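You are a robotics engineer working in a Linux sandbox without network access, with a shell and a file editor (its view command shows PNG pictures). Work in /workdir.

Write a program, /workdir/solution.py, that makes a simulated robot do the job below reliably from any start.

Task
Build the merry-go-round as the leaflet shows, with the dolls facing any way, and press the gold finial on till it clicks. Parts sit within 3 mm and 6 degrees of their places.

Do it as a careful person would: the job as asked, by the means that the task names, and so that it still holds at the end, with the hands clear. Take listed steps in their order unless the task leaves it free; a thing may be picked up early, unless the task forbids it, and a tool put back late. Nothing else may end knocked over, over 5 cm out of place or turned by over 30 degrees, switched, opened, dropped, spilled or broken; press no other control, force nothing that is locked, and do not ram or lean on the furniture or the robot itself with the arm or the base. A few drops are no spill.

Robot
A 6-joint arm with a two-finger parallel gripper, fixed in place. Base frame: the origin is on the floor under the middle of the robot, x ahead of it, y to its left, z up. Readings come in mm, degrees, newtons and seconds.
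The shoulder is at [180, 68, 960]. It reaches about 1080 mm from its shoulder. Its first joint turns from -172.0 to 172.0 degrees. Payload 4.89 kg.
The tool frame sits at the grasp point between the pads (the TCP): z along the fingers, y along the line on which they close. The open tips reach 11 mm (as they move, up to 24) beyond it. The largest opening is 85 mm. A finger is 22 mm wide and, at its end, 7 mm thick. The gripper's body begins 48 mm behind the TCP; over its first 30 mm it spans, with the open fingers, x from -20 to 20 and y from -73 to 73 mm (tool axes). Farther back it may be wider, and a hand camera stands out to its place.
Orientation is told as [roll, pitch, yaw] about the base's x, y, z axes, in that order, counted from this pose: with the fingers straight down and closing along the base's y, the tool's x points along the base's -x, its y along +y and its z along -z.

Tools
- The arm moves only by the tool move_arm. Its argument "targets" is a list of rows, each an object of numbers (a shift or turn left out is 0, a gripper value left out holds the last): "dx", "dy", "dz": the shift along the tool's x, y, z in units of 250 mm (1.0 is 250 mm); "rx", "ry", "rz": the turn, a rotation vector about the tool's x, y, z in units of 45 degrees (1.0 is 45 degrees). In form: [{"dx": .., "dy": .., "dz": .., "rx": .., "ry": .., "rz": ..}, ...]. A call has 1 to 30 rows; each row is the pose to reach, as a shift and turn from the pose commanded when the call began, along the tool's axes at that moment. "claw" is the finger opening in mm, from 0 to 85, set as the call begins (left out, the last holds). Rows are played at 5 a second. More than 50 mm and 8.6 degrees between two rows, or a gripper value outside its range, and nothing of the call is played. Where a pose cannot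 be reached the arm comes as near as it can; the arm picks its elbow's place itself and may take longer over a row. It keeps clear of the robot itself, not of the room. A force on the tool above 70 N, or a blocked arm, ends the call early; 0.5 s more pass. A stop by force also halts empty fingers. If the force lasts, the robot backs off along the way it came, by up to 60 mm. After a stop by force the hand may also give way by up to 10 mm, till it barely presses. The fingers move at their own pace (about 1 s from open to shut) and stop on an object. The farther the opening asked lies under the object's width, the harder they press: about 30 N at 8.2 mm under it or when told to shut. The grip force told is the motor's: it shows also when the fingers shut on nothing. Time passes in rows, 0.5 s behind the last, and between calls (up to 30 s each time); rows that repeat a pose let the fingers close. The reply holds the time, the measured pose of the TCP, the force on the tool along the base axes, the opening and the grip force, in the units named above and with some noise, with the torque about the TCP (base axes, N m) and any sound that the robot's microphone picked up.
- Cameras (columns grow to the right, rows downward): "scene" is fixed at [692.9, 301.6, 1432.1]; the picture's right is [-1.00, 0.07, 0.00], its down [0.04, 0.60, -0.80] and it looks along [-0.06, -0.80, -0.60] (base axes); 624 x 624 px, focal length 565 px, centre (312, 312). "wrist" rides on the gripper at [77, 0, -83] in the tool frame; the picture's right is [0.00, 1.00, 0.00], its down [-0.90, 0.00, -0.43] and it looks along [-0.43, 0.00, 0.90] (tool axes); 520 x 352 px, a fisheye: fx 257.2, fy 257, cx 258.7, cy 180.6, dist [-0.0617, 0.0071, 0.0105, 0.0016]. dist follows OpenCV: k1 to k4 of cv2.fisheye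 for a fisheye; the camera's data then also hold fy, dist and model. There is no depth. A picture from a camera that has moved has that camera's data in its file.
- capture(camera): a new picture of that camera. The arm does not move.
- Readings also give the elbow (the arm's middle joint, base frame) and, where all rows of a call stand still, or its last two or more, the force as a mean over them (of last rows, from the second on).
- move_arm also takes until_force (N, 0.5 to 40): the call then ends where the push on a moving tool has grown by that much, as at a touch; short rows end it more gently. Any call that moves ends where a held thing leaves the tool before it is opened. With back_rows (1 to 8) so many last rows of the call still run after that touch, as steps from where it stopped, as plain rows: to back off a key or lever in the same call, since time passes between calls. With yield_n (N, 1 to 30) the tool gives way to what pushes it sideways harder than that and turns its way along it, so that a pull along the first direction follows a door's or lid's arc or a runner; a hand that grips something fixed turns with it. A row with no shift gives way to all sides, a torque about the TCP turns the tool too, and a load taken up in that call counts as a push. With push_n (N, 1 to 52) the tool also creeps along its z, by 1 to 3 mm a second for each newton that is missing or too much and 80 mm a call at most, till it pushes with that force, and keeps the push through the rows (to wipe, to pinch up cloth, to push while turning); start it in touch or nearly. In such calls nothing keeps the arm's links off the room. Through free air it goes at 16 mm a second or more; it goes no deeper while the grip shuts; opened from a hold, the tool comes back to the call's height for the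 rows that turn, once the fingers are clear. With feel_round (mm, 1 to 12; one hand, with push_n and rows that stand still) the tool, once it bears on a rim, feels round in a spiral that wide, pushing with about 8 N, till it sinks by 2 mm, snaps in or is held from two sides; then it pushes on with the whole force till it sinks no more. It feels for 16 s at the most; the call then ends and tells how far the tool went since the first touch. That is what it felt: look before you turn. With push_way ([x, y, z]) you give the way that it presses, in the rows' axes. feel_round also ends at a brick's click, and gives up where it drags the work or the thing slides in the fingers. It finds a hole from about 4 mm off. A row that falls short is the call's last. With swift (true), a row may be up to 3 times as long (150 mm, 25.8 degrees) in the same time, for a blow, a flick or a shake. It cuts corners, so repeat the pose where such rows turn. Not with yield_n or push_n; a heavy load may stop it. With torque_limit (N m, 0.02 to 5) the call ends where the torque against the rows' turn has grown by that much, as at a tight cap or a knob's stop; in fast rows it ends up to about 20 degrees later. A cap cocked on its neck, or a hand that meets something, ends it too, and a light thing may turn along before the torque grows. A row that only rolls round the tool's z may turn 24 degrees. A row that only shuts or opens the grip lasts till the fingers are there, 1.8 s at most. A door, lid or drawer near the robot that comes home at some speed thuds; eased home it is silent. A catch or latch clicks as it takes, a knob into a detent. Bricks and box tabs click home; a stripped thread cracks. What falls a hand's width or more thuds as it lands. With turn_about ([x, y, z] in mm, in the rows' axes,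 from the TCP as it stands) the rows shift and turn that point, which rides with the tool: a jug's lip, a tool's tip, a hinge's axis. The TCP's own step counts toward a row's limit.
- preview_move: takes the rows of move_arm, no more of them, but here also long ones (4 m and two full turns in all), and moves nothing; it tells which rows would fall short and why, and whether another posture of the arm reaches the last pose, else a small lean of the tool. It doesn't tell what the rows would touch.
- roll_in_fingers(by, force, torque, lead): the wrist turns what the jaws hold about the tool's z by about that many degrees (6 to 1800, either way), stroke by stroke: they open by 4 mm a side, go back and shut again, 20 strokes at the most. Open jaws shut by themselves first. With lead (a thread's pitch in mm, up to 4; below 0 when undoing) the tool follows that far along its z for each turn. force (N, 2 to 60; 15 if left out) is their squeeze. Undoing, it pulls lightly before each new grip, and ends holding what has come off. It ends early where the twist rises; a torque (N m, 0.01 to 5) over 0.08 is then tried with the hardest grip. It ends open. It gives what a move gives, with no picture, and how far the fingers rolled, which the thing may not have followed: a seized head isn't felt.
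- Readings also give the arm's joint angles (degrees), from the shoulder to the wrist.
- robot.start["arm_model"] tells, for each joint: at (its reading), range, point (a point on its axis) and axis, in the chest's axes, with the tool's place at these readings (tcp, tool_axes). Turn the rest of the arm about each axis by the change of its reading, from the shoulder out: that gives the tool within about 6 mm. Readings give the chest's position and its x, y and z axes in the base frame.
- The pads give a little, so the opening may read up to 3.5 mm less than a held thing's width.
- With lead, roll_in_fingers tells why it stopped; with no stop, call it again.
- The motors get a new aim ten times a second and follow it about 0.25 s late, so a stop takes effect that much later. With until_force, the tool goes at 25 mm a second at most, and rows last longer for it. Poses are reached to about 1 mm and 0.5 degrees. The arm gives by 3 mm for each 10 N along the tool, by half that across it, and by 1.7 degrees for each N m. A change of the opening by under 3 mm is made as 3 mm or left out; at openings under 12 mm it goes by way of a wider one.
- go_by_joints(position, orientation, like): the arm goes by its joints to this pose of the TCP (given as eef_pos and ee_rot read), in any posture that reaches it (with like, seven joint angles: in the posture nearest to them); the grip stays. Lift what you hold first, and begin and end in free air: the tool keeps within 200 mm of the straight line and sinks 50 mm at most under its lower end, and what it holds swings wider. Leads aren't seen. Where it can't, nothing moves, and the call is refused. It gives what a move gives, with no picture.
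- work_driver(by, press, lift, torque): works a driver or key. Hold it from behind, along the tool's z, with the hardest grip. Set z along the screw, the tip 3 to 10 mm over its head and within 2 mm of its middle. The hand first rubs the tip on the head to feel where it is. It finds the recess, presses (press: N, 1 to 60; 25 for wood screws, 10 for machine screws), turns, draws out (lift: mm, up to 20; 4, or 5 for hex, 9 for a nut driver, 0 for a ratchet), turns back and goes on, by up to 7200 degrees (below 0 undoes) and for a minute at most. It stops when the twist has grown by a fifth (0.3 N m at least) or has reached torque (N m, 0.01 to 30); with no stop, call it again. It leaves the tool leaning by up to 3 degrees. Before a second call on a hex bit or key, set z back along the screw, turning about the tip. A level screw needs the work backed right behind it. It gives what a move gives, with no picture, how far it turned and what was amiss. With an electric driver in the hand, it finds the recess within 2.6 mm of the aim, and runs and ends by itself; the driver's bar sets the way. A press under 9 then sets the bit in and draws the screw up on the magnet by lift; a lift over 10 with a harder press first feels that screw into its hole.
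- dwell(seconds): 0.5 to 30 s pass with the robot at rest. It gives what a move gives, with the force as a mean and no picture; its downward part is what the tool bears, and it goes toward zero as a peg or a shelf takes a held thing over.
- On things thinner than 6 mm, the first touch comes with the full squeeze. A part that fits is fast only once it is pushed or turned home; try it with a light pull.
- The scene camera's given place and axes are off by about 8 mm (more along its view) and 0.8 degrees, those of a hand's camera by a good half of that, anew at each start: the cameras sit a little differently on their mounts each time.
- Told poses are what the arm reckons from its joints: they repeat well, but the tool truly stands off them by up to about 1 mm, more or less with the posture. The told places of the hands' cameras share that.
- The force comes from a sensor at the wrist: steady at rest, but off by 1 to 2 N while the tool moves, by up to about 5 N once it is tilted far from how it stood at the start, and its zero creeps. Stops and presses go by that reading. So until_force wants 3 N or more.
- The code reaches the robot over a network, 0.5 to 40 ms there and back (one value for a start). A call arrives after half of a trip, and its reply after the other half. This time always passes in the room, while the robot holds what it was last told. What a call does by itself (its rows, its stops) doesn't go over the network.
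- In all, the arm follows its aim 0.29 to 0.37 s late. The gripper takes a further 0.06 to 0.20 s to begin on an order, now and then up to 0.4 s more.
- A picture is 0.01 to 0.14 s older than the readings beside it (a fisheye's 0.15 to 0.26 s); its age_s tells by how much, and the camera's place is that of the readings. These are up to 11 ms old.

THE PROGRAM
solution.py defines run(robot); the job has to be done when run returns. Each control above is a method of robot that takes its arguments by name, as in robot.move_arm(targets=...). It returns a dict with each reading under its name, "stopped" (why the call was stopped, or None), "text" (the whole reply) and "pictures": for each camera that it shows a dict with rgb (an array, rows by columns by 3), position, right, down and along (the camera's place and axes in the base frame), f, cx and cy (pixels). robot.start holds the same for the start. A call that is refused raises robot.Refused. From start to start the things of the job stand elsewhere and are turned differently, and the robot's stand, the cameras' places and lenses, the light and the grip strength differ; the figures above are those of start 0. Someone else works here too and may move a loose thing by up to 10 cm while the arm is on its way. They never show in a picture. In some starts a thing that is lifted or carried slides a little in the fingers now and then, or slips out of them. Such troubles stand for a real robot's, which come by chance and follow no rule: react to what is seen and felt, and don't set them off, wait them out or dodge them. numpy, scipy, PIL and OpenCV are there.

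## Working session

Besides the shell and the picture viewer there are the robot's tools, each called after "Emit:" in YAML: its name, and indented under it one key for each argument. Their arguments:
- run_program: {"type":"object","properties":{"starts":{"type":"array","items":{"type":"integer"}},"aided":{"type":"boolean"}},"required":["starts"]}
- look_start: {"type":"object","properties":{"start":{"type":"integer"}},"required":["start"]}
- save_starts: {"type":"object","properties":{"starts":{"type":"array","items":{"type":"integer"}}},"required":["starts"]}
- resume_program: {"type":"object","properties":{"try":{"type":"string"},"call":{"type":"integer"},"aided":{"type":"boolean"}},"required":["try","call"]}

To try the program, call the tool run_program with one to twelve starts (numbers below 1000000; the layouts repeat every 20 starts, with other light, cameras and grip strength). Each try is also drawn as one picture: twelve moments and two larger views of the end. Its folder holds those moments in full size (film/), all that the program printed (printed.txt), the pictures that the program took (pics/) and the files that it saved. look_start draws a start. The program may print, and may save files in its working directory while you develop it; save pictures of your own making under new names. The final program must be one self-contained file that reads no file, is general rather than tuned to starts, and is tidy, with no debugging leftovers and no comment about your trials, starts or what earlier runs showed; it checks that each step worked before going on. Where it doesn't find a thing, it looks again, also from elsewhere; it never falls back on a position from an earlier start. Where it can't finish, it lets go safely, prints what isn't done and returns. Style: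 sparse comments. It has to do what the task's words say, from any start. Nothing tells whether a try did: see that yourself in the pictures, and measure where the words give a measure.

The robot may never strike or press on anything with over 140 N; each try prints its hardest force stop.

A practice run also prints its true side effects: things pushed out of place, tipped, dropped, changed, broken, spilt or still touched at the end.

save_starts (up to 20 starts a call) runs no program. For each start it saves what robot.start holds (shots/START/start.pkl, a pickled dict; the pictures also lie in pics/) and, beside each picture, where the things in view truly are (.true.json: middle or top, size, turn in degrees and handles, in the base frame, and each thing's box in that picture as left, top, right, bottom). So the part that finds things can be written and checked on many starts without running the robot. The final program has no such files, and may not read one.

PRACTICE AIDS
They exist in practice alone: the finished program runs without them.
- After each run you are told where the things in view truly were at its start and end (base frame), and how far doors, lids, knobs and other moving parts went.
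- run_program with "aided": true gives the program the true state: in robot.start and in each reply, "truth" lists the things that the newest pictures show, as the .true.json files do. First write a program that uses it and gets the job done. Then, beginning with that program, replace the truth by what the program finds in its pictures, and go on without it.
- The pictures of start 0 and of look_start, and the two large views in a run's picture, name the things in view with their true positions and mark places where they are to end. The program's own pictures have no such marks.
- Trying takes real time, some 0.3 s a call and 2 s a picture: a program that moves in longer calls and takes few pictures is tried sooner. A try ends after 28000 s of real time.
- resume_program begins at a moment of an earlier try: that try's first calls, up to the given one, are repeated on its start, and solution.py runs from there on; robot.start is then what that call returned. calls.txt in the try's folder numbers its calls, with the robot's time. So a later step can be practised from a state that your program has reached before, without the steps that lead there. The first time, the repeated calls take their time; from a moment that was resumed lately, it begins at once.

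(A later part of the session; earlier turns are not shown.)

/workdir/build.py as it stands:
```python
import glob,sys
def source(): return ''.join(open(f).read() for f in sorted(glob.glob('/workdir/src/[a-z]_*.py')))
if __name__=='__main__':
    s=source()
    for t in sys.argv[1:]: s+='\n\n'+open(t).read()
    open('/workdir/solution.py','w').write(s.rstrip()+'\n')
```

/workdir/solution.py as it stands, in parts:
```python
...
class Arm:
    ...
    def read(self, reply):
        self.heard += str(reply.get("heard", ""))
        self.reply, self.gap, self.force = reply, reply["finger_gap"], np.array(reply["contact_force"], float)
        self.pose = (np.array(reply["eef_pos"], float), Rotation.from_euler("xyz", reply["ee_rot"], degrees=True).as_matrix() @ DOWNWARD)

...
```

```bash
cd /workdir; cat src/k_hands.py src/l_job.py
```

```text
# ---------------------------------------------------------------- taking and setting down

class Handler(Cell):
    """Takes loose parts, keeps track of them in the fingers and sets them down."""

    def planner(self, goals, leans):
        def plan(part):
            return plan_grip(self.arm, part, goals, leans, self.posts(), self.posts([part], goals[:1]), self.ground(part))
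        return plan

    def resting_poses(self, part):
        """Lists of poses in which a part could wait on a free piece of the board, the better list first."""
        shape = part.shape
        size = max(shape.radius, shape.height / 2)
        spots = self.free_spots(size + (15 if size > 60 else 50), self.board.world([0.5 * self.board.local(part.p)[0], -80, 0]), [part])
        spot = next(spot for spot in spots if apart(spot, self.built[0].p) > 130 + size)
        upright = Part(part.kind, spot, np.eye(3), 1.0)
        lying = Part(part.kind, spot + [-shape.height / 2, 0, shape.radius], rot([0, 90, 0]), 1.0, "lying")
        flipped = replace(lying, R=lying.R @ rot(UP * 180))
        lists = [turned(upright, 15)] + [turned(lying, 30) + turned(flipped, 30)] * (shape.radius < 1.2 * shape.height)
        return lists[::-1] if part.kind in ("pole", "finial") else lists

    def way_to_shift(self, part):
        """A planner and its grip that bring a part to a better place, or None."""
        for goals in self.resting_poses(part):
            plan = self.planner(goals, LYING_LEAN if part.stance == "lying" else ANY_LEAN + (72, -60))
            grip = plan(part)
            if grip:
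                return plan, grip
        return None

    def holding(self):
        return abs(self.arm.gap + 0.8 - 2 * HOLDS[self.held.kind].radius) < 3.2

    def grasp(self, part, plan, grip):
        """Looks at a part from close by and lifts it; tells whether it did."""
        arm = self.arm
        hover = (grip.pose[0] + UP * LIFT, grip.pose[1])
        self.travel(hover, claw=85 if self.room_at(hover) > 6 else grip.opening)
        view = self.look()
        self.take_stock([view], part.middle, wanted=part)
        near = [seen for seen in self.loose if seen.kind == part.kind and seen.score > CONVINCING and apart(seen.middle, part.middle) < 15]
        if not near:
            if self.missing()[part.kind] > 0:
                self.search(part.kind, part.middle)
            return False
        part = near[0]
        if part.stance == "upright":
            part.R = swing(part.axis, UP * np.sign(part.axis[2])) @ part.R
        grip = plan(part)
        if not grip or np.linalg.norm(turn_of(grip.pose[1] @ hover[1].T)) > 32:
            return False
        say("pick", part.kind, part.stance, part.p, "s", part.score, "cost", grip.cost, hb(grip.held))
        as_seen = Part(part.kind, *view.tool).within(*arm.pose)
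        self.travel((grip.pose[0] + UP * LIFT, grip.pose[1]), claw=grip.opening)
        pose = (grip.pose[0] - (arm.pose[0] - arm.aim[0]), grip.pose[1])
        stopped = arm.play(arm.line(*pose, step=5) + [pose], until_force=8)
        if not stopped:
            arm.set_claw(2 * HOLDS[part.kind].radius - 9)
            tool = as_seen.carried(*arm.pose)
            held = grip.held.carried(*grip.pose).within(tool.p, tool.R)
            self.held = replace(held, p=held.p * [1, 0, 1], R=swing(held.axis, held.axis * [1, 0, 1]) @ held.R)
        if stopped or not self.holding():
            self.held = None
            arm.set_claw(grip.opening)
            arm.shift(UP * LIFT, step=15)
            raise Trouble("the hand met something on its way down" if stopped else "the fingers did not close on it")
        self.loose.remove(part)
        arm.go(arm.line(arm.aim[0] + UP * 24, step=8) + [(arm.aim[0] + UP * rise, arm.aim[1]) for rise in (40, 56, LIFT, LIFT)])
        self.sight_held(self.look())
        return True

    def sight_held(self, view):
        """Measures the part in the fingers; tells whether it has slid."""
        if not self.holding():
            raise Trouble("it is no longer in the fingers")
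        likely = self.held.carried(*view.tool)
        across = view.tool[1][:, 1]
        frame = np.array([np.cross(across, likely.axis), across, likely.axis]).T
        firm = refine(likely, [view], around(likely, (0.8, 0.15, 0.6), (0.3, 0.8, 5), frame), (4, 3, 2, 2))
        slid = refine(likely, [view], around(likely, (6, 0.15, 6), (0.3, 8, 8), frame), (14, 10, 6, 4, 3, 2, 2))
        say("held", hb(self.held), "| firm", hb(firm.within(*view.tool)), "| slid", hb(slid.within(*view.tool)), "| true", true_held(self, view))
        fit = slid if slid.score > firm.score + 0.12 else firm
        self.held = (read_turn(fit, [view]) if fit.kind == "column" else fit).within(*view.tool)
        return fit is slid

    def place_for(self, goals):
        """The handiest tool pose that brings the held part into one of the goals, or None."""
        held = self.held if self.held.shape.period and goals[0].stance != "lying" else squared(self.held)
        roll = self.arm.chain.solve([self.arm.aim])[0][0, 5]
        places = places_for(self.arm.chain, held, goals, self.posts(extra=goals[:1]), self.board)
        return min(places, key=lambda place: place.cost + abs(place.roll - roll) / 60).pose if places else None

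    def release(self, rise):
        arm = self.arm
        arm.set_claw(2 * HOLDS[self.held.kind].radius + 7)
        self.held = None
        arm.go(arm.line(arm.aim[0] + UP * min(rise, arm.chain.ceiling(arm.aim) - arm.aim[0][2]), step=15))

    def set_down(self):
        """Sets the held part down on a free piece of the board."""
        arm = self.arm
        for above in (0.0, 4.0, 10.0, 20.0):
            for goals in self.resting_poses(self.held.carried(*arm.pose)):
                place = self.place_for([replace(goal, p=goal.p + UP * above) for goal in goals])
                if place:
                    self.travel((place[0] + UP * 40, place[1]))
                    if not arm.shift(-UP * 30, step=5, until_force=6):
                        arm.shift(-UP * 16, step=1.5, until_force=4)
                    if not self.holding():
                        raise Trouble("it is no longer in the fingers")
                    part = replace(self.held.carried(*arm.pose), score=1.0, stance=goals[0].stance)
                    self.loose.append(self.ground().settle(part))
                    return self.release(LIFT)
        raise Stuck(f"there is no place to set the {self.held.kind} down")


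# ---------------------------------------------------------------- the job

@dataclass(frozen=True)
class Seat:
    """A part's place: its foot's height when home and where it meets the axle or hole; the hand may stop short by drop."""
    kind: str
    foot: float
    entry: float = AXLE_TOP
    drop: float = 0.0
    radius: float = 0.0
    angle: float = 0.0


RIDERS = (("red tub", "yellow doll", 0), ("red tub", "yellow doll", 180), ("blue tub", "green doll", 90), ("blue tub", "green doll", 270))
SEATS = ([Seat("ring", 18), Seat("deck", 26), Seat("column", 58)]
         + [Seat(tub, 36, 42, 0, SEAT_CIRCLE, angle) for tub, _, angle in RIDERS]
         + [Seat(doll, 41, 58, 5.5, SEAT_CIRCLE, angle) for _, doll, angle in RIDERS]
         + [Seat("pole", 30, 42, 0, POLE_CIRCLE, angle) for angle in (135, 45, 225, 315)]
         + [Seat("canopy", 107), Seat("collar", 157), Seat("finial", 167, drop=7)])
PECKS = [0 * UP] * 2 + [0.8 * heading(angle) for angle in (0, 180, 60, 240, 120, 300)]


class Job(Handler):
    """Builds the toy seat by seat."""

    def __init__(self, robot):
        super().__init__(robot)
        self.done, self.centre, self.turn = [], None, 0.0

    def home(self, seat, above=0.0):
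        return Part(seat.kind, self.centre + seat.radius * heading(self.turn + seat.angle) + UP * (seat.foot + above), rot(UP * self.turn), 1.0,
                    sunk=seat.entry - seat.foot if seat.radius and not above else 0.0)

    def goals(self, seat):
        return turned(self.home(seat, seat.drop + 0.01), SHAPES[seat.kind].period or 10)

    def rebuild(self):
        self.built = [Part("plinth", self.centre, np.eye(3), 1.0)] + [self.home(seat) for seat in self.done]

    def sight_toy(self, views, shifts=(0 * UP,), reaches=(8, 5, 3, 2, 2)):
        """Measures where the toy stands and how its deck is turned; tells whether the views show it."""
        body = [part for part in self.built if part.shape.radius > 30][-1]
        fits = []
        for shift in shifts:
            guess = replace(body, p=body.p + shift)
            others = [replace(part, p=part.p + shift) for part in self.built] + ([self.held.carried(*views[0].tool)] if self.held else [])
            fits.append(refine(guess, views, around(guess, (8, 8, 0.5), (0.15, 0.15, 6)), reaches, others))
        fit = max(fits, key=lambda fit: fit.score)
        say("toy", fit.kind, fit.p, "turn", bearing(fit.R[:, 0]), "s", fit.score, "moved", apart(fit.p, body.p), "| true", true_of(self, "deck"))
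        if fit.score < CONVINCING:
            return False
        self.centre = np.r_[fit.p[:2], self.board.z]
        if fit.kind == "deck":
            self.turn = bearing(fit.R[:, 0])
        self.rebuild()
        return True

    def find_toy(self):
        """Looks at the toy from several sides, also where it has been pushed; gives the views."""
        views = []
        for _ in range(3):
            views.append(self.look_at(self.centre + UP * 50, views, 290))
        if not self.sight_toy(views):
            grid = [np.array([x, y, 0.0]) for x in range(-100, 101, 20) for y in range(-100, 101, 20)]
            self.sight_toy(views[:1], grid, (14, 8, 4))
            if any(seat.kind == "deck" for seat in self.done) and not any(seat.kind == "canopy" for seat in self.done):
                self.turn = bearing(read_turn(self.built[2], views).R[:, 0])
                self.rebuild()
            if not self.sight_toy(views):
                raise Trouble("the toy is not to be seen")
        return views

    def sits(self, seat, views):
        """Whether the views show a part at home."""
        home = self.home(seat)
        fit = refine(home, views, around(home, (3, 3, 2), (3, 3, 8)), (6, 4, 3, 2), self.built)
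        say("sits", seat.kind, seat.angle, "s", fit.score, "off", fit.middle - home.middle, "tilt", angle_between(fit.axis, UP),
            "turn", bearing(read_turn(fit, views).R[:, 0]) - self.turn if fit.shape.period else "")
        return fit.score > 0.25 and np.linalg.norm(fit.middle - home.middle) < 3 and angle_between(fit.axis, UP) < 5

    def choose(self, seat):
        """The part to take next with its planner and grip, and whether that grip serves for the seat."""
        if self.missing()[seat.kind] >= KIT[seat.kind] - sum(done.kind == seat.kind for done in self.done):
            doubted = [part.middle for part in self.loose if part.kind == seat.kind]
            self.search(seat.kind, doubted[0] if doubted else None)
        parts = [part for part in self.loose if part.kind == seat.kind and part.score > CONVINCING]
        if not parts:
            raise Trouble("it is not to be found")
        parts.sort(key=lambda part: apart(part.p, self.arm.chain.points[0]))
        plan, options = self.planner(self.goals(seat), HOLDS[seat.kind].leans), []
        for part in parts:
            grip = plan(part)
            options += [(part, plan, grip, True)] if grip else []
            if grip and grip.cost < 25:
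                break
        if options:
            return min(options, key=lambda option: option[2].cost)
        beside = [part for part in self.loose if part not in parts and apart(part.middle, parts[0].middle) < part.shape.radius + 100]
        for part in parts + sorted(beside, key=lambda part: apart(part.middle, parts[0].middle) - part.shape.radius):
            way = self.way_to_shift(part)
            if way:
                return (part, *way, False)
        raise Trouble("the hand cannot get at it")

    def take(self, seat):
        for _ in range(8):
            part, plan, grip, serves = self.choose(seat)
            if self.grasp(part, plan, grip):
                if serves and self.place_for(self.goals(seat)):
                    return
                self.set_down()
        raise Trouble("it could not be taken")

    def line_up(self, held, foot, turn, rises):
        """Brings the held part upright over a point, correcting for the joints' friction while it sinks through the rises."""
        arm, period = self.arm, held.shape.period
        for i, rise in enumerate(rises):
            now = held.carried(*arm.pose)
            error = foot + UP * rise - now.p
            twist = turn_of(swing(now.axis, UP)) + UP * (wrap(turn - bearing(now.R[:, 0]), period) if period else 0)
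            if i > 1 and np.linalg.norm(error[:2]) < 0.2 and np.linalg.norm(twist) < 0.4:
                break
            gain = 0.8 if i else 1.0
            R = rot(gain * twist)
            pose = (now.p + error * [gain, gain, 1] + R @ (arm.aim[0] - now.p), R @ arm.aim[1])
            arm.go(arm.line(*pose, step=6) + [pose])

    def sink(self, held, seat):
        """Lowers the held part till it touches; gives its foot's height over the board."""
        arm = self.arm
        end = seat.foot + seat.drop if seat.radius and seat.drop else seat.foot - 5
        stages = ((max(seat.entry - 22, end), dict(step=1.3, until_force=4)),
                  (seat.foot + 10, dict(step=5, until_force=10, yield_n=2.5)), (end, dict(step=1.5, until_force=5)))
        for level, options in stages:
            way = held.carried(*arm.pose).p[2] - self.board.z - level
            if way > 1.5 and arm.shift(-UP * way, **options):
                break
        if not self.holding():
            raise Trouble("it is no longer in the fingers")
        return held.carried(*arm.pose).p[2] - self.board.z

    def insert(self, seat):
        """Carries the held part to its seat and lowers it home; gives its pose in the tool."""
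        arm = self.arm
        for _ in range(3):
            place = self.place_for(self.goals(seat))
            if not place:
                raise Trouble("it sits askew in the fingers")
            self.travel((place[0] + UP * (seat.entry + 15 - seat.foot - seat.drop), place[1]))
            view, centre, before = self.look(), self.centre, self.held
            self.sight_held(view)
            if seat.kind not in ("deck", "canopy") and not self.sight_toy([view]) and seat.radius:
                raise Trouble("the deck is not where it was")
            if apart(centre, self.centre) < 3 and angle_between(before.axis, self.held.axis) < 3 and np.linalg.norm(before.p - self.held.p) < 4:
                break
        held = self.held.carried(*view.tool).within(*arm.pose)
        spot, height, misses = self.home(seat).p * [1, 1, 0], seat.entry, 0
        while misses <= len(PECKS):
            self.line_up(held, spot + PECKS[misses % len(PECKS)] + UP * (self.board.z + height), self.turn, (8, 6.5, 5.2, 4, 3))
            say("  lined", held.carried(*arm.pose).p - spot - UP * self.board.z, turn_of(swing(held.carried(*arm.pose).axis, UP)))
            reached = self.sink(held, seat)
            say("  sunk", held.carried(*arm.pose).p - spot - UP * self.board.z, "misses", misses)
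            if reached > seat.foot + seat.drop + 1.8 and misses == len(PECKS):
                arm.play([arm.aim] * 3, push_n=6, feel_round=4, push_way=(arm.aim[1].T @ -UP).tolist())
                reached = self.sink(held, seat)
            if reached < seat.foot - 4.2:
                raise Trouble("it met nothing where its seat should be")
            if reached <= seat.foot + seat.drop + 1.8:
                return held
            if reached < height - 5:
                spot, misses = held.carried(*arm.pose).p * [1, 1, 0], 0
            height, misses = min(reached + 1, seat.entry), misses + 1
        raise Trouble("it does not go home")

    def square_deck(self):
        """Turns the deck back along the board by the part that has just gone into it."""
        arm, error = self.arm, wrap(self.board.yaw - self.turn, 90)
        if abs(error) > 1.2:
            p, R = arm.aim
            turns = [rot(UP * error * share) for share in np.linspace(0, 1, 3 + int(abs(error)))[1:]]
            arm.play([(self.centre + turn @ (p - self.centre), turn @ R) for turn in turns], until_force=8)
            self.turn += wrap(yaw_of(arm.pose[1]) - yaw_of(R))

    def clicked(self):
        return "snap" in self.arm.heard or "click" in self.arm.heard

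    def press_in_grip(self, held, seat):
        arm = self.arm
        arm.heard = ""
        for _ in range(6):
            if self.clicked() or held.carried(*arm.pose).p[2] < self.board.z + seat.foot - 3:
                break
            arm.shift(-UP * 3, step=1.0, until_force=25)

    def press_from_above(self, seat):
        """Presses on the finial's point with the end of one shut finger."""
        arm, R = self.arm, attitude(yaw_of(self.arm.aim[1]))
        top = self.home(seat).at(SHAPES[seat.kind].height)
        self.travel((top + R[:, 1] * 3.5 + UP * (tip_reach(0) + 25), R), claw=0)
        arm.set_claw(0)
        arm.shift(-UP * 30, step=1.0, until_force=34)
        height = arm.pose[0][2] - tip_reach(0)
        arm.shift(UP * 50, step=15)
        if not self.clicked() and abs(height - top[2]) > 3:
            raise Trouble("it did not click")

    def fill(self, seat):
        arm = self.arm
        say("=====", seat, self.robot.n)
        self.take(seat)
        held = self.insert(seat)
        if seat.radius and not seat.drop:
            self.square_deck()
        if seat.kind == "finial":
            self.press_in_grip(held, seat)
        self.done.append(seat)
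        self.rebuild()
        self.release(max(AXLE_TOP + 20 - seat.foot, 60))
        if self.room_at(arm.aim) > 6:
            arm.set_claw(85)
        views = [self.look()]
        if not (self.sight_toy(views) and self.sits(seat, views)):
            self.inspect([seat])
        if seat.kind == "finial" and seat in self.done and not self.clicked():
            self.press_from_above(seat)

    def inspect(self, seats):
        """Looks at these seats from several sides; a part that is not at home is searched for and counts as loose again."""
        views = self.find_toy()
        empty = [seat for seat in seats if not self.sits(seat, views)]
        for seat in empty:
            self.done.remove(seat)
        self.rebuild()
        self.take_stock(views, self.centre, 220)
        for seat in empty:
            if self.missing()[seat.kind] > 0:
                self.search(seat.kind, self.centre)
            if self.missing()[seat.kind] > 0:
                print(f"The {seat.kind} was felt to go home, but is not clearly seen there.")
                self.done.append(seat)
                self.rebuild()

    def in_view(self):
        """The filled seats that a look at the toy can show."""
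        kinds = [seat.kind for seat in self.done]
        if "canopy" in kinds:
            return self.done[kinds.index("canopy"):]
        return [seat for seat in self.done if seat.kind != "ring" or "deck" not in kinds]

    def recover(self, seat):
        """Frees the hand after a setback and finds out how things stand."""
        arm, spot, lost = self.arm, self.arm.pose[0], None
        if self.held and self.holding():
            way = self.board.z + AXLE_TOP + 15 - self.held.carried(*arm.pose).p[2]
            if apart(spot, self.centre) < 120 and way > 0:
                arm.shift(UP * (min(way, 45) if seat.radius else way), step=5, until_force=12, yield_n=2.5)
            self.set_down()
        elif self.held:
            lost, self.held = self.held.kind, None
        if lost == seat.kind and apart(spot, self.home(seat).p) < 50 and self.sits(seat, self.find_toy()):
            self.done.append(seat)
            self.rebuild()
        elif lost:
            self.search(lost, spot)
        if apart(spot, self.centre) < 200:
            self.inspect(self.in_view())

    def begin(self):
        self.survey()
        if self.missing()["plinth"]:
            self.search("plinth", None)
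        plinths = [part for part in self.loose if part.kind == "plinth"]
        if not plinths:
            raise Stuck("the plinth is not to be found")
        self.loose.remove(plinths[0])
        self.centre, self.turn = np.r_[plinths[0].p[:2], self.board.z], self.board.yaw
        self.rebuild()
        say("plinth", self.centre, "missing", {k: n for k, n in self.missing().items() if n})

    def build(self):
        self.begin()
        setbacks, upset, inspected = Counter(), False, False
        while seat := next((seat for seat in SEATS if seat not in self.done), None):
            try:
                if upset:
                    self.recover(seat)
                    upset = inspected = False
                elif seat.kind == "canopy" and not inspected:
                    self.inspect(self.in_view())
                    inspected = True
                else:
                    setbacks[seat] += 1
                    inspected = False
                    self.fill(seat)
            except Trouble as trouble:
                print(f"{seat.kind}: {trouble}")
                say("TROUBLE", seat.kind, trouble)
                setbacks[seat] += upset
                upset = True
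            if setbacks[seat] > 6:
                raise Stuck(f"the {seat.kind} could not be fitted")

    def stand_clear(self):
        """Sets down what the hand holds and draws back from the table."""
        arm = self.arm
        if self.held and self.holding():
            self.set_down()
        self.held = None
        self.travel((self.board.world([0, -170, 300]), attitude(yaw_of(arm.aim[1]))))


def run(robot):
    job = Job(robot)
    try:
        job.build()
    except (Stuck, Trouble) as problem:
        print(f"Stopped: {problem}.")
    try:
        if job.board:
            job.stand_clear()
    except (Stuck, Trouble) as problem:
        print(f"The hand could not draw back: {problem}.")
    left = [seat.kind for seat in SEATS if seat not in job.done]
    print(f"Not done: {', '.join(left)}." if left else "The merry-go-round is built.")
```

```bash
cd /workdir; cat dbg.py rec.py replay.py t_plan.py dry.py; cat dev.py; ls runs
```

```text
def hb(h):
    return f"foot{h.p.round(1)} lean{np.degrees(np.arctan2(h.axis[0], -h.axis[2])):.1f} s{h.score:.2f}"
_NAMES = {'bearing ring':'ring','round deck':'deck','striped centre column':'column','yellow peg doll':'yellow doll','green peg doll':'green doll','canopy pole':'pole','striped canopy':'canopy','gold finial':'finial','blue collar':'collar','merry-go-round plinth':'plinth'}
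def true_of(cell, kind):
    return [(o['centre'], o['yaw'], o.get('tilt')) for o in getattr(cell.robot, 'truth', None) or [] if _NAMES.get(o['name'], o['name']) == kind]
def true_held(cell, view):
    mid = cell.held.carried(*view.tool).middle
    t = sorted(true_of(cell, cell.held.kind), key=lambda o: np.linalg.norm(o[0] - mid))
    return (str((view.tool[1].T @ (t[0][0] - mid)).round(1)), t[0][2]) if t else None
import pickle as _pickle, traceback as _tb, time as _time, re as _re
np.set_printoptions(precision=2, suppress=True, linewidth=200)
_LOG = []
_OUT = open("trace.txt", "w")
def say(*a):
    print(*[round(float(x), 2) if isinstance(x, (float, np.floating)) else x for x in a], file=_OUT, flush=True)
class _Rec:
    def __init__(s, robot):
        s._r = robot; s.Refused = robot.Refused; s.start = robot.start; s.n = 0; s.truth = robot.start.get("truth")
        _LOG.append(("start", {}, s._pack(robot.start)))
    def _pack(s, r):
        r = dict(r)
        r["pictures"] = {k: dict(v, rgb=cv2.imencode(".png", np.asarray(v["rgb"]))[1]) for k, v in (r.get("pictures") or {}).items()}
        return r
    def __getattr__(s, name):
        def call(**k):
            s.n += 1
            try: r = getattr(s._r, name)(**k)
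            except s.Refused as e:
                _LOG.append((name, k, str(e))); say(f"  #{s.n} {name} REFUSED", e); raise
            _LOG.append((name, k, s._pack(r)))
            if r.get("truth") is not None: s.truth = r["truth"]
            if name == "capture": say(f"  #{s.n} capture")
            else:
                extra = [l for l in r["text"].split("\n") if l.split(":")[0] not in ("time","eef_pos","ee_rot","contact_force","torque","finger_gap","gripper_force","joint angles","elbow","chest position","chest axes","joints allow a turn about the tool's z of","truth","mean force") and not l.startswith("stopped")]
                say(f"  #{s.n} t{r['time']} n{len(k.get('targets', []))}", {a: b for a, b in k.items() if a != "targets"} or "", r["eef_pos"], r["ee_rot"], "F", r["contact_force"], "g", r["finger_gap"], r["gripper_force"], (r["stopped"] or "").replace("the force on the tool changed by as much as was asked; the commanded pose now lies on the row's line, as far along as the tool got","TOUCH"), "MF%s" % r["mean force"] if "mean force" in r else "", extra or "", "")
            return r
        return call
_run = run
def run(robot):
    r = _Rec(robot)
    try: _run(r)
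    except Exception:
        say(_tb.format_exc()); print(_tb.format_exc()[-600:])
    finally:
        _pickle.dump(_LOG, open("replies.pkl", "wb"))
"""replay.py RUN [tails..] : runs the current source on a try's recorded replies (then dry: moves succeed, pictures blank)."""
import sys,pickle,build,os
import numpy as np, cv2
from scipy.spatial.transform import Rotation as Ro
np.set_printoptions(precision=2,suppress=True,linewidth=200)
class End(BaseException): pass
def unpack(r):
    r=dict(r); r['pictures']={k:dict(v,rgb=cv2.imdecode(v['rgb'],1)) for k,v in (r.get('pictures') or {}).items()}; return r
class Replay:
    class Refused(Exception): pass
    def __init__(s,run,upto=None,warn=True):
        s.log=pickle.load(open(f'/workdir/runs/{run}/replies.pkl','rb')); s.start=unpack(s.log[0][2]); s.n=0; s.upto=upto or len(s.log)-1; s.truth=s.start.get('truth'); s.warn=warn
    def __getattr__(s,name):
        def call(**k):
            s.n+=1
            if s.n>s.upto: raise End('end of record at %d %s'%(s.n,name))
            nm,kk,r=s.log[s.n]
            if nm!=name: raise End(f'diverged at {s.n}: {name} vs {nm}')
            if name=='move_arm' and s.warn:
                a,b=k['targets'][-1],kk['targets'][-1]; d=max(abs(a[x]-b[x]) for x in a)
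                if d>0.02: print('  (call',s.n,'differs by',round(d,3),')')
            if isinstance(r,str): raise s.Refused(r)
            if r.get('truth'): s.truth=r['truth']
            return unpack(r)
        return call
def load(*tails,quiet=False):
    g={'__name__':'sol'}
    g['say']=(lambda *a:None) if quiet else (lambda *a:print(*[round(float(x),2) if isinstance(x,(float,np.floating)) else x for x in a]))
    src=build.source()+''.join('\n\n'+open(t).read() for t in tails)
    open('/tmp/sol.py','w').write(src); exec(compile(src,'/tmp/sol.py','exec'),g); return g
def frames(e):
    tb=e.__traceback__; out={}
    while tb: out[tb.tb_frame.f_code.co_name]=tb.tb_frame.f_locals; tb=tb.tb_next
    return out
def upto(run,n=None,*tails,quiet=True):
    g=load(*tails,quiet=quiet); r=Replay(run,n,not quiet)
    try: g['run'](r)
    except BaseException as e:
        print('ended:',repr(e)); return g,frames(e),r
    return g,{},r
if __name__=='__main__':
    g=load(*sys.argv[2:])
    try: g['run'](Replay(sys.argv[1]))
    except End as e: print(e)
import sys
from dev import *
import replay
exec(open('dbg.py').read()); say=lambda *a:None
class Rb:
    Refused=Exception
for s in map(int,sys.argv[1:]):
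    vs,b=calviews(s); r=Rb(); r.start=pickle.load(open(f'shots/{s}/start.pkl','rb')); j=Job(r); j.board=b
    sc=scene_of(s); sc.balance(b,vs[0].grey)
    j.fixtures=np.vstack([leaflet_posts(b,find_leaflet(vs+[sc],b)),cloth_posts(vs,b)])
    j.loose=find_parts(KIT,vs,b,[],j.fixtures); j.note_rack()
    pl=[p for p in j.loose if p.kind=='plinth'][0]; j.loose.remove(pl); j.centre=np.r_[pl.p[:2],b.z]; j.turn=b.yaw; j.rebuild()
    print('start',s,{k:n for k,n in j.missing().items() if n})
    for seat in SEATS:
        for _ in range(3):
            t=time.time()
            try: part,plan,grip,serves=j.choose(seat)
            except Trouble as e: print('  ',seat.kind,'FAIL',e); break
            if grip.cost>22 or not serves or time.time()-t>6: print('  ',seat.kind,part.kind,part.stance,round(apart(part.p,[180,68])),serves,round(grip.cost),hb(grip.held),'roll',round(np.degrees(np.arcsin(grip.pose[1][2,1]))),round(time.time()-t,1),'s')
            j.loose.remove(part); j.held=grip.held; j.arm.aim=j.arm.pose=(grip.pose[0]+UP*LIFT,grip.pose[1])
            if serves:
                place=j.place_for(j.goals(seat)); h=(place[0]+UP*(seat.entry+15-seat.foot-seat.drop),place[1])
                try: j.route(h,2*HOLDS[part.kind].radius)
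                except Trouble: print('   no route',seat.kind)
                j.arm.aim=j.arm.pose=(place[0]+UP*max(198-seat.foot,60),place[1]); j.held=None; break
            for goals in j.resting_poses(part):
                place=j.place_for(goals)
                if place: j.loose.append(replace(j.held.carried(*place),score=1.,stance=goals[0].stance)); break
            j.held=None
        j.done.append(seat); j.rebuild()
"""dry.py RUN N tails: replay N calls, then let every move succeed (pictures repeat): finds crashes and planning dead ends."""
from replay import *
class Dry(Replay):
    def __getattr__(s,name):
        rec=Replay.__getattr__(s,name)
        def call(**k):
            if s.n<s.upto:
                r=rec(**k)
                if name=='capture': s.pic=r
                else: s.last=r; s.p=np.array(r['eef_pos']); s.R=Ro.from_euler('xyz',r['ee_rot'],degrees=True).as_matrix()@np.diag([-1.,1,-1])
                return r
            if name=='capture': return s.pic
            if name=='move_arm':
                prev=np.zeros(6)
                for t in k['targets']:
                    x=np.array([t[a] for a in('dx','dy','dz','rx','ry','rz')])*[250,250,250,45,45,45]
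                    assert np.linalg.norm(x[:3]-prev[:3])<=50 and (Ro.from_rotvec(x[3:],degrees=True)*Ro.from_rotvec(prev[3:],degrees=True).inv()).magnitude()<np.radians(8.6),'row too long'; prev=x
                s.p=s.p+s.R@x[:3]; s.R=s.R@Ro.from_rotvec(x[3:],degrees=True).as_matrix()
            s.last=dict(s.last,eef_pos=s.p.tolist(),ee_rot=Ro.from_matrix(s.R@np.diag([-1.,1,-1])).as_euler('xyz',degrees=True).tolist(),stopped=None,finger_gap=k.get('claw',s.last['finger_gap']))
            return s.last
        return call
g=load(*sys.argv[3:]); g['run'](Dry(sys.argv[1],int(sys.argv[2]),False))
import build,pickle,json,glob,time
exec(compile(build.source(),'main','exec'))
np.set_printoptions(precision=2,suppress=True,linewidth=200)
STARTS=(0,1,3,4,8,11,12,14,16,18)
def truth(s): return json.load(open(f'shots/{s%20}/pics/000_scene.true.json'))['things']
def true_board(s):
    p=[o for o in truth(s) if o['name']=='canopy pole'][0]['centre']; return Board([p[0]-262,p[1]-283.3,748,-135])
def tool_of(r): return np.array(r['eef_pos'],float),Rotation.from_euler('xyz',r['ee_rot'],degrees=True).as_matrix()@DOWNWARD
def save(path,im): cv2.imwrite(path,np.clip(im,0,255).astype(np.uint8)[...,::-1])
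_L={}
def log(s):
    if s not in _L: _L[s]=pickle.load(open(f'runs/005_start{s}/log.pkl','rb'))
    return _L[s]
def grid(ims,cols):
    h=max(i.shape[0] for i in ims);w=max(i.shape[1] for i in ims)
    ims=[np.pad(i,((0,h-i.shape[0]),(0,w-i.shape[1]),(0,0))) for i in ims]; ims+=[ims[0]*0]*(-len(ims)%cols)
    return np.vstack([np.hstack(ims[i:i+cols]) for i in range(0,len(ims),cols)])
def views_of(s,n=None,mount=np.zeros(6)): return [View(l['pic'],mount,tool_of(l['r']),l['r']['finger_gap']) for l in log(s)[:n]]
def scene_of(s): return View(pickle.load(open(f'shots/{s}/start.pkl','rb'))['pictures']['scene'])
CAL=pickle.load(open('cal.pkl','rb'))
def calviews(s):
    m,x=CAL[s]; b=Board(x); vs=views_of(s,None,m); g=np.full(3,110.)
    for v in vs: v.balance(b,g); g=v.grey
    return vs,b
NAMES={'bearing ring':'ring','round deck':'deck','striped centre column':'column','yellow peg doll':'yellow doll','green peg doll':'green doll','canopy pole':'pole','striped canopy':'canopy','gold finial':'finial','blue collar':'collar'}
def true_parts(s):
    out=[]
    for o in truth(s):
        k=NAMES.get(o['name'],o['name']); R=rot(UP*o['yaw'])
        out.append((Part(k,np.array(o['centre'])-UP*SHAPES[k].height/2,R),o['tilt']))
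    return out
def draw(v,parts,scale=4,box=None,size=None):
    if box is None:
        uv=v.project(np.vstack([p.world(np.vstack(p.shape.skins)) for p in parts])); box=np.r_[uv.min(0)-8,uv.max(0)+8]
    x0,y0,x1,y1=np.clip(np.round(box),0,[v.rgb.shape[1],v.rgb.shape[0]]*2).astype(int)
    if size: scale=size/max(x1-x0,y1-y0)
    im=cv2.resize(v.rgb[y0:y1,x0:x1],None,fx=scale,fy=scale,interpolation=cv2.INTER_CUBIC).clip(0,255).astype(np.uint8)
    for p in parts:
        for c,pts,uv,n in contour_points(v,p,3):
            for a in (uv-[x0,y0]+.5)*scale-.5: cv2.circle(im,tuple(np.round(a*16).astype(int).clip(-30000,30000).tolist()),20,(255,0,255) if c else (0,255,255),-1,cv2.LINE_AA,4)
    return im
def sees(v,p,maxd=330):
    uv=v.project(p.middle[None]); return v.shows(uv)[0] and np.linalg.norm(p.middle-v.p)<maxd
import replay as _rp
def runviews(run,mount,board):
    """{call number: View} of a recorded try"""
    L=pickle.load(open(f'/workdir/runs/{run}/replies.pkl','rb')); st=_rp.unpack(L[0][2]); w=View(st['pictures']['wrist']); p,R=tool_of(st)
    cam=(R.T@(w.told_p-p),R.T@w.told_R); out={}; gap=85; g=np.full(3,110.)
    for n,(nm,k,r) in enumerate(L):
        if isinstance(r,str) or n==0: continue
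        if nm!='capture': gap=r['finger_gap']; continue
        pic=_rp.unpack(r)['pictures'].get('wrist')
        if pic is None: continue
        t=View(pic); R=t.told_R@cam[1].T; v=View(pic,np.array(mount),(t.told_p-R@cam[0],R),gap); v.balance(board,g); g=v.grey; v.truth=r.get('truth'); out[n]=v
    return out
def runcal(run):
    import re
    t=open(f'/workdir/runs/{run}/trace.txt').read(); f=lambda s:np.array(s.split(),float)
    m=f(re.findall(r'^mount \[(.*?)\]',t,re.M)[-1]); bx=re.findall(r'^board \[(.*?)\] felt ([\d.]+)',t,re.M)[-1]; x=f(bx[0]); x[2]=float(bx[1]); b=Board(x)
    return runviews(run,m,b),b
002_start14
003_start0
004_start0
004_start1
004_start2
004_start3
004_start4
004_start6
005_start0
005_start1
005_start11
005_start12
005_start14
005_start16
005_start18
005_start3
005_start4
005_start8
006_start0
007_start0
008_start0
009_start0
010_start0
011_start0
```

```bash
cd /workdir; python3 build.py dbg.py rec.py; python3 -c "import ast;ast.parse(open('solution.py').read())"
```

```text
(no output)
```

Emit:
run_program:
  starts: [0,1,4,8]
  aided: true

```text
start 0: the program ran to its end; ended at 653 s after 365 calls; force stops 0; side effects: merry doll1 is still touched; picture: runs/012_start0/film.png
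truly, at the start (base frame, mm): bearing ring middle [490.0, -858.0, 752.0], turned 162.0 degrees; round deck middle [841.0, -354.0, 764.0], turned -135.0 degrees; striped centre column middle [273.0, -746.0, 768.0], turned -176.0 degrees; red tub middle [691.0, -210.0, 759.0], turned 145.0 degrees; yellow peg doll middle [389.0, -621.0, 776.0], turned -158.0 degrees; canopy pole middle [902.0, -195.0, 790.0], turned -135.0 degrees; blue tub middle [774.0, -188.0, 759.0], turned -135.0 degrees; green peg doll middle [471.0, -495.0, 776.0], turned -152.0 degrees; canopy pole middle [933.0, -226.0, 790.0], turned -135.0 degrees; red tub middle [742.0, -267.0, 759.0], turned 126.0 degrees; yellow peg doll middle [458.0, -567.0, 776.0], turned -150.0 degrees; canopy pole middle [965.0, -258.0, 790.0], turned -135.0 degrees; blue tub middle [527.0, -433.0, 759.0], turned -92.0 degrees; green peg doll middle [417.0, -771.0, 776.0], turned -27.0 degrees; canopy pole middle [997.0, -290.0, 790.0], turned -135.0 degrees; striped canopy middle [513.0, -682.0, 773.0], turned -135.0 degrees
truly, at the end (base frame, mm): round deck middle [671.0, -510.0, 790.0], turned -132.0 degrees; striped centre column middle [671.0, -510.0, 834.0], turned -133.0 degrees; red tub middle [634.0, -552.0, 795.0], turned 132.0 degrees; yellow peg doll middle [634.0, -552.0, 817.0], turned -144.0 degrees; canopy pole middle [902.0, -195.0, 790.0], turned -135.0 degrees; blue tub middle [630.0, -472.0, 795.0], turned -129.0 degrees; green peg doll middle [629.0, -473.0, 892.0], turned 136.0 degrees; canopy pole middle [933.0, -227.0, 790.0], turned -135.0 degrees; red tub middle [709.0, -467.0, 795.0], turned 115.0 degrees; yellow peg doll middle [709.0, -467.0, 817.0], turned -132.0 degrees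; canopy pole middle [965.0, -258.0, 790.0], turned -135.0 degrees; blue tub middle [712.0, -547.0, 795.0], turned -115.0 degrees; green peg doll middle [712.0, -546.0, 817.0], turned 4.0 degrees; canopy pole middle [997.0, -290.0, 790.0], turned -135.0 degrees; striped canopy middle [512.0, -682.0, 773.0], turned -135.0 degrees; blue collar middle [380.0, -743.0, 753.0], turned 113.0 degrees
ring: it met nothing where its seat should be
green doll: it sits askew in the fingers
ution.py", line 1784, in recover
    self.set_down()
    ~~~~~~~~~~~~~^^
  File "solution.py", line 1514, in set_down
    for goals in self.resting_poses(self.held.carried(*arm.pose)):
                 ~~~~~~~~~~~~~~~~~~^^^^^^^^^^^^^^^^^^^^^^^^^^^^^^
  File "solution.py", line 1430, in resting_poses
    lists = [turned(upright, 15)] + [turned(lying, 30) + turned(flipped, 30)] * (shape.radius < 1.2 * shape.height)
                                    ~~~~~~~~~~~~~~~~~~~~~~~~~~~~~~~~~~~~~~~~~~^~~~~~~~~~~~~~~~~~~~~~~~~~~~~~~~~~~~~
TypeError: can't multiply sequence by non-int of type 'numpy.bool'

start 1: the program ran to its end; ended at 705 s after 373 calls; force stops 0; side effects: merry doll1 is still touched; picture: runs/012_start1/film.png
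truly, at the start (base frame, mm): bearing ring middle [239.0, -789.0, 752.0], turned -121.0 degrees; round deck middle [691.0, -328.0, 764.0], turned -59.0 degrees; striped centre column middle [153.0, -598.0, 776.0], turned -14.0 degrees; red tub middle [598.0, -121.0, 756.0], turned -47.0 degrees; yellow peg doll middle [369.0, -475.0, 776.0], turned 74.0 degrees; canopy pole middle [760.0, -195.0, 790.0], turned -135.0 degrees; blue tub middle [633.0, -188.0, 759.0], turned -135.0 degrees; green peg doll middle [391.0, -426.0, 776.0], turned 0.0 degrees; canopy pole middle [792.0, -226.0, 790.0], turned -135.0 degrees; red tub middle [580.0, -241.0, 759.0], turned -135.0 degrees; yellow peg doll middle [246.0, -595.0, 776.0], turned -115.0 degrees; canopy pole middle [824.0, -258.0, 790.0], turned -135.0 degrees; blue tub middle [462.0, -385.0, 759.0], turned -27.0 degrees; green peg doll middle [142.0, -697.0, 776.0], turned 45.0 degrees; canopy pole middle [856.0, -290.0, 790.0], turned -135.0 degrees; striped canopy middle [371.0, -682.0, 773.0], turned -135.0 degrees
truly, at the end (base frame, mm): round deck middle [530.0, -509.0, 790.0], turned -136.0 degrees; striped centre column middle [530.0, -509.0, 834.0], turned 164.0 degrees; red tub middle [489.0, -548.0, 795.0], turned 7.0 degrees; yellow peg doll middle [489.0, -548.0, 817.0], turned 70.0 degrees; blue tub middle [490.0, -468.0, 795.0], turned -139.0 degrees; green peg doll middle [491.0, -467.0, 894.0], turned 4.0 degrees; canopy pole middle [792.0, -226.0, 790.0], turned -135.0 degrees; red tub middle [569.0, -470.0, 795.0], turned -131.0 degrees; yellow peg doll middle [569.0, -469.0, 817.0], turned 59.0 degrees; canopy pole middle [824.0, -258.0, 790.0], turned -135.0 degrees; blue tub middle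 [568.0, -549.0, 795.0], turned -14.0 degrees; green peg doll middle [569.0, -549.0, 817.0], turned 79.0 degrees; canopy pole middle [856.0, -290.0, 790.0], turned -135.0 degrees; striped canopy middle [371.0, -682.0, 773.0], turned -135.0 degrees; blue collar middle [172.0, -764.0, 752.0], turned -43.0 degrees; gold finial middle [209.0, -705.0, 761.0], turned 32.0 degrees
ring: it met nothing where its seat should be
column: the arm refused a move: row 1 steps farther than a row can; nothing moved
green doll: it sits askew in the fingers
ution.py", line 1784, in recover
    self.set_down()
    ~~~~~~~~~~~~~^^
  File "solution.py", line 1514, in set_down
    for goals in self.resting_poses(self.held.carried(*arm.pose)):
                 ~~~~~~~~~~~~~~~~~~^^^^^^^^^^^^^^^^^^^^^^^^^^^^^^
  File "solution.py", line 1430, in resting_poses
    lists = [turned(upright, 15)] + [turned(lying, 30) + turned(flipped, 30)] * (shape.radius < 1.2 * shape.height)
                                    ~~~~~~~~~~~~~~~~~~~~~~~~~~~~~~~~~~~~~~~~~~^~~~~~~~~~~~~~~~~~~~~~~~~~~~~~~~~~~~~
TypeError: can't multiply sequence by non-int of type 'numpy.bool'

start 4: the program ran to its end; ended at 1037 s after 554 calls; force stops 0; side effects: none; picture: runs/012_start4/film.png
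truly, at the start (base frame, mm): bearing ring middle [343.0, -866.0, 752.0], turned -135.0 degrees; round deck middle [718.0, -365.0, 764.0], turned 47.0 degrees; striped centre column middle [213.0, -850.0, 754.0], turned -39.0 degrees; red tub middle [574.0, -222.0, 757.0], turned -133.0 degrees; yellow peg doll middle [662.0, -591.0, 776.0], turned 88.0 degrees; canopy pole middle [795.0, -230.0, 790.0], turned -135.0 degrees; blue tub middle [668.0, -223.0, 759.0], turned -135.0 degrees; green peg doll middle [444.0, -496.0, 776.0], turned -179.0 degrees; canopy pole middle [827.0, -262.0, 790.0], turned -135.0 degrees; red tub middle [615.0, -276.0, 759.0], turned -135.0 degrees; yellow peg doll middle [296.0, -644.0, 776.0], turned -16.0 degrees; canopy pole middle [859.0, -293.0, 790.0], turned -135.0 degrees; blue tub middle [540.0, -409.0, 759.0], turned -33.0 degrees; green peg doll middle [154.0, -687.0, 776.0], turned -6.0 degrees; canopy pole middle [891.0, -325.0, 790.0], turned -135.0 degrees; striped canopy middle [407.0, -718.0, 773.0], turned -135.0 degrees
truly, at the end (base frame, mm): round deck middle [566.0, -544.0, 790.0], turned 46.0 degrees; red tub middle [527.0, -584.0, 795.0], turned -82.0 degrees; blue tub middle [526.0, -505.0, 795.0], turned -148.0 degrees; green peg doll middle [525.0, -504.0, 817.0], turned 138.0 degrees; canopy pole middle [567.0, -620.0, 820.0], turned 32.0 degrees; yellow peg doll middle [527.0, -584.0, 817.0], turned -3.0 degrees; canopy pole middle [490.0, -545.0, 820.0], turned -10.0 degrees; striped canopy middle [566.0, -544.0, 880.0], turned -133.0 degrees; blue collar middle [566.0, -543.0, 910.0], turned 6.0 degrees; gold finial middle [566.0, -544.0, 933.0], turned 152.0 degrees; grey project board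 middle [534.0, -513.0, 752.0], turned -135.0 degrees; merry-go-round plinth middle [566.0, -544.0, 837.0], turned -135.0 degrees
The merry-go-round is built.

start 8: the program ran to its end; ended at 414 s after 226 calls; force stops 0; side effects: merry doll0 is still touched; picture: runs/012_start8/film.png
truly, at the start (base frame, mm): bearing ring middle [424.0, -813.0, 752.0], turned 74.0 degrees; round deck middle [860.0, -391.0, 764.0], turned 46.0 degrees; striped centre column middle [274.0, -656.0, 776.0], turned -142.0 degrees; red tub middle [585.0, -212.0, 757.0], turned -89.0 degrees; yellow peg doll middle [472.0, -427.0, 776.0], turned -2.0 degrees; canopy pole middle [831.0, -195.0, 790.0], turned -135.0 degrees; blue tub middle [742.0, -205.0, 759.0], turned 131.0 degrees; green peg doll middle [329.0, -586.0, 776.0], turned 7.0 degrees; canopy pole middle [863.0, -226.0, 790.0], turned -135.0 degrees; red tub middle [687.0, -253.0, 759.0], turned 111.0 degrees; yellow peg doll middle [431.0, -508.0, 776.0], turned 9.0 degrees; canopy pole middle [894.0, -258.0, 790.0], turned -135.0 degrees; blue tub middle [533.0, -381.0, 759.0], turned 129.0 degrees; green peg doll middle [160.0, -669.0, 776.0], turned 43.0 degrees; canopy pole middle [926.0, -290.0, 790.0], turned -135.0 degrees; striped canopy middle [479.0, -656.0, 773.0], turned 37.0 degrees
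truly, at the end (base frame, mm): round deck middle [601.0, -509.0, 790.0], turned 45.0 degrees; striped centre column middle [601.0, -510.0, 834.0], turned -144.0 degrees; red tub middle [561.0, -548.0, 795.0], turned -143.0 degrees; yellow peg doll middle [472.0, -428.0, 848.0], turned -2.0 degrees; canopy pole middle [831.0, -195.0, 790.0], turned -135.0 degrees; blue tub middle [561.0, -469.0, 795.0], turned 97.0 degrees; green peg doll middle [329.0, -586.0, 776.0], turned 7.0 degrees; canopy pole middle [863.0, -226.0, 790.0], turned -135.0 degrees; red tub middle [641.0, -470.0, 795.0], turned -136.0 degrees; yellow peg doll middle [431.0, -508.0, 776.0], turned 9.0 degrees; canopy pole middle [894.0, -258.0, 790.0], turned -135.0 degrees; blue tub middle [640.0, -548.0, 795.0], turned 145.0 degrees; green peg doll middle [160.0, -669.0, 776.0], turned 43.0 degrees; canopy pole middle [926.0, -290.0, 790.0], turned -135.0 degrees; striped canopy middle [479.0, -656.0, 773.0], turned 37.0 degrees; blue collar middle [273.0, -773.0, 753.0], turned -121.0 degrees
solution.py", line 1638, in take
    self.set_down()
    ~~~~~~~~~~~~~^^
  File "solution.py", line 1514, in set_down
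    for goals in self.resting_poses(self.held.carried(*arm.pose)):
                 ~~~~~~~~~~~~~~~~~~^^^^^^^^^^^^^^^^^^^^^^^^^^^^^^
  File "solution.py", line 1430, in resting_poses
    lists = [turned(upright, 15)] + [turned(lying, 30) + turned(flipped, 30)] * (shape.radius < 1.2 * shape.height)
                                    ~~~~~~~~~~~~~~~~~~~~~~~~~~~~~~~~~~~~~~~~~~^~~~~~~~~~~~~~~~~~~~~~~~~~~~~~~~~~~~~
TypeError: can't multiply sequence by non-int of type 'numpy.bool'
```

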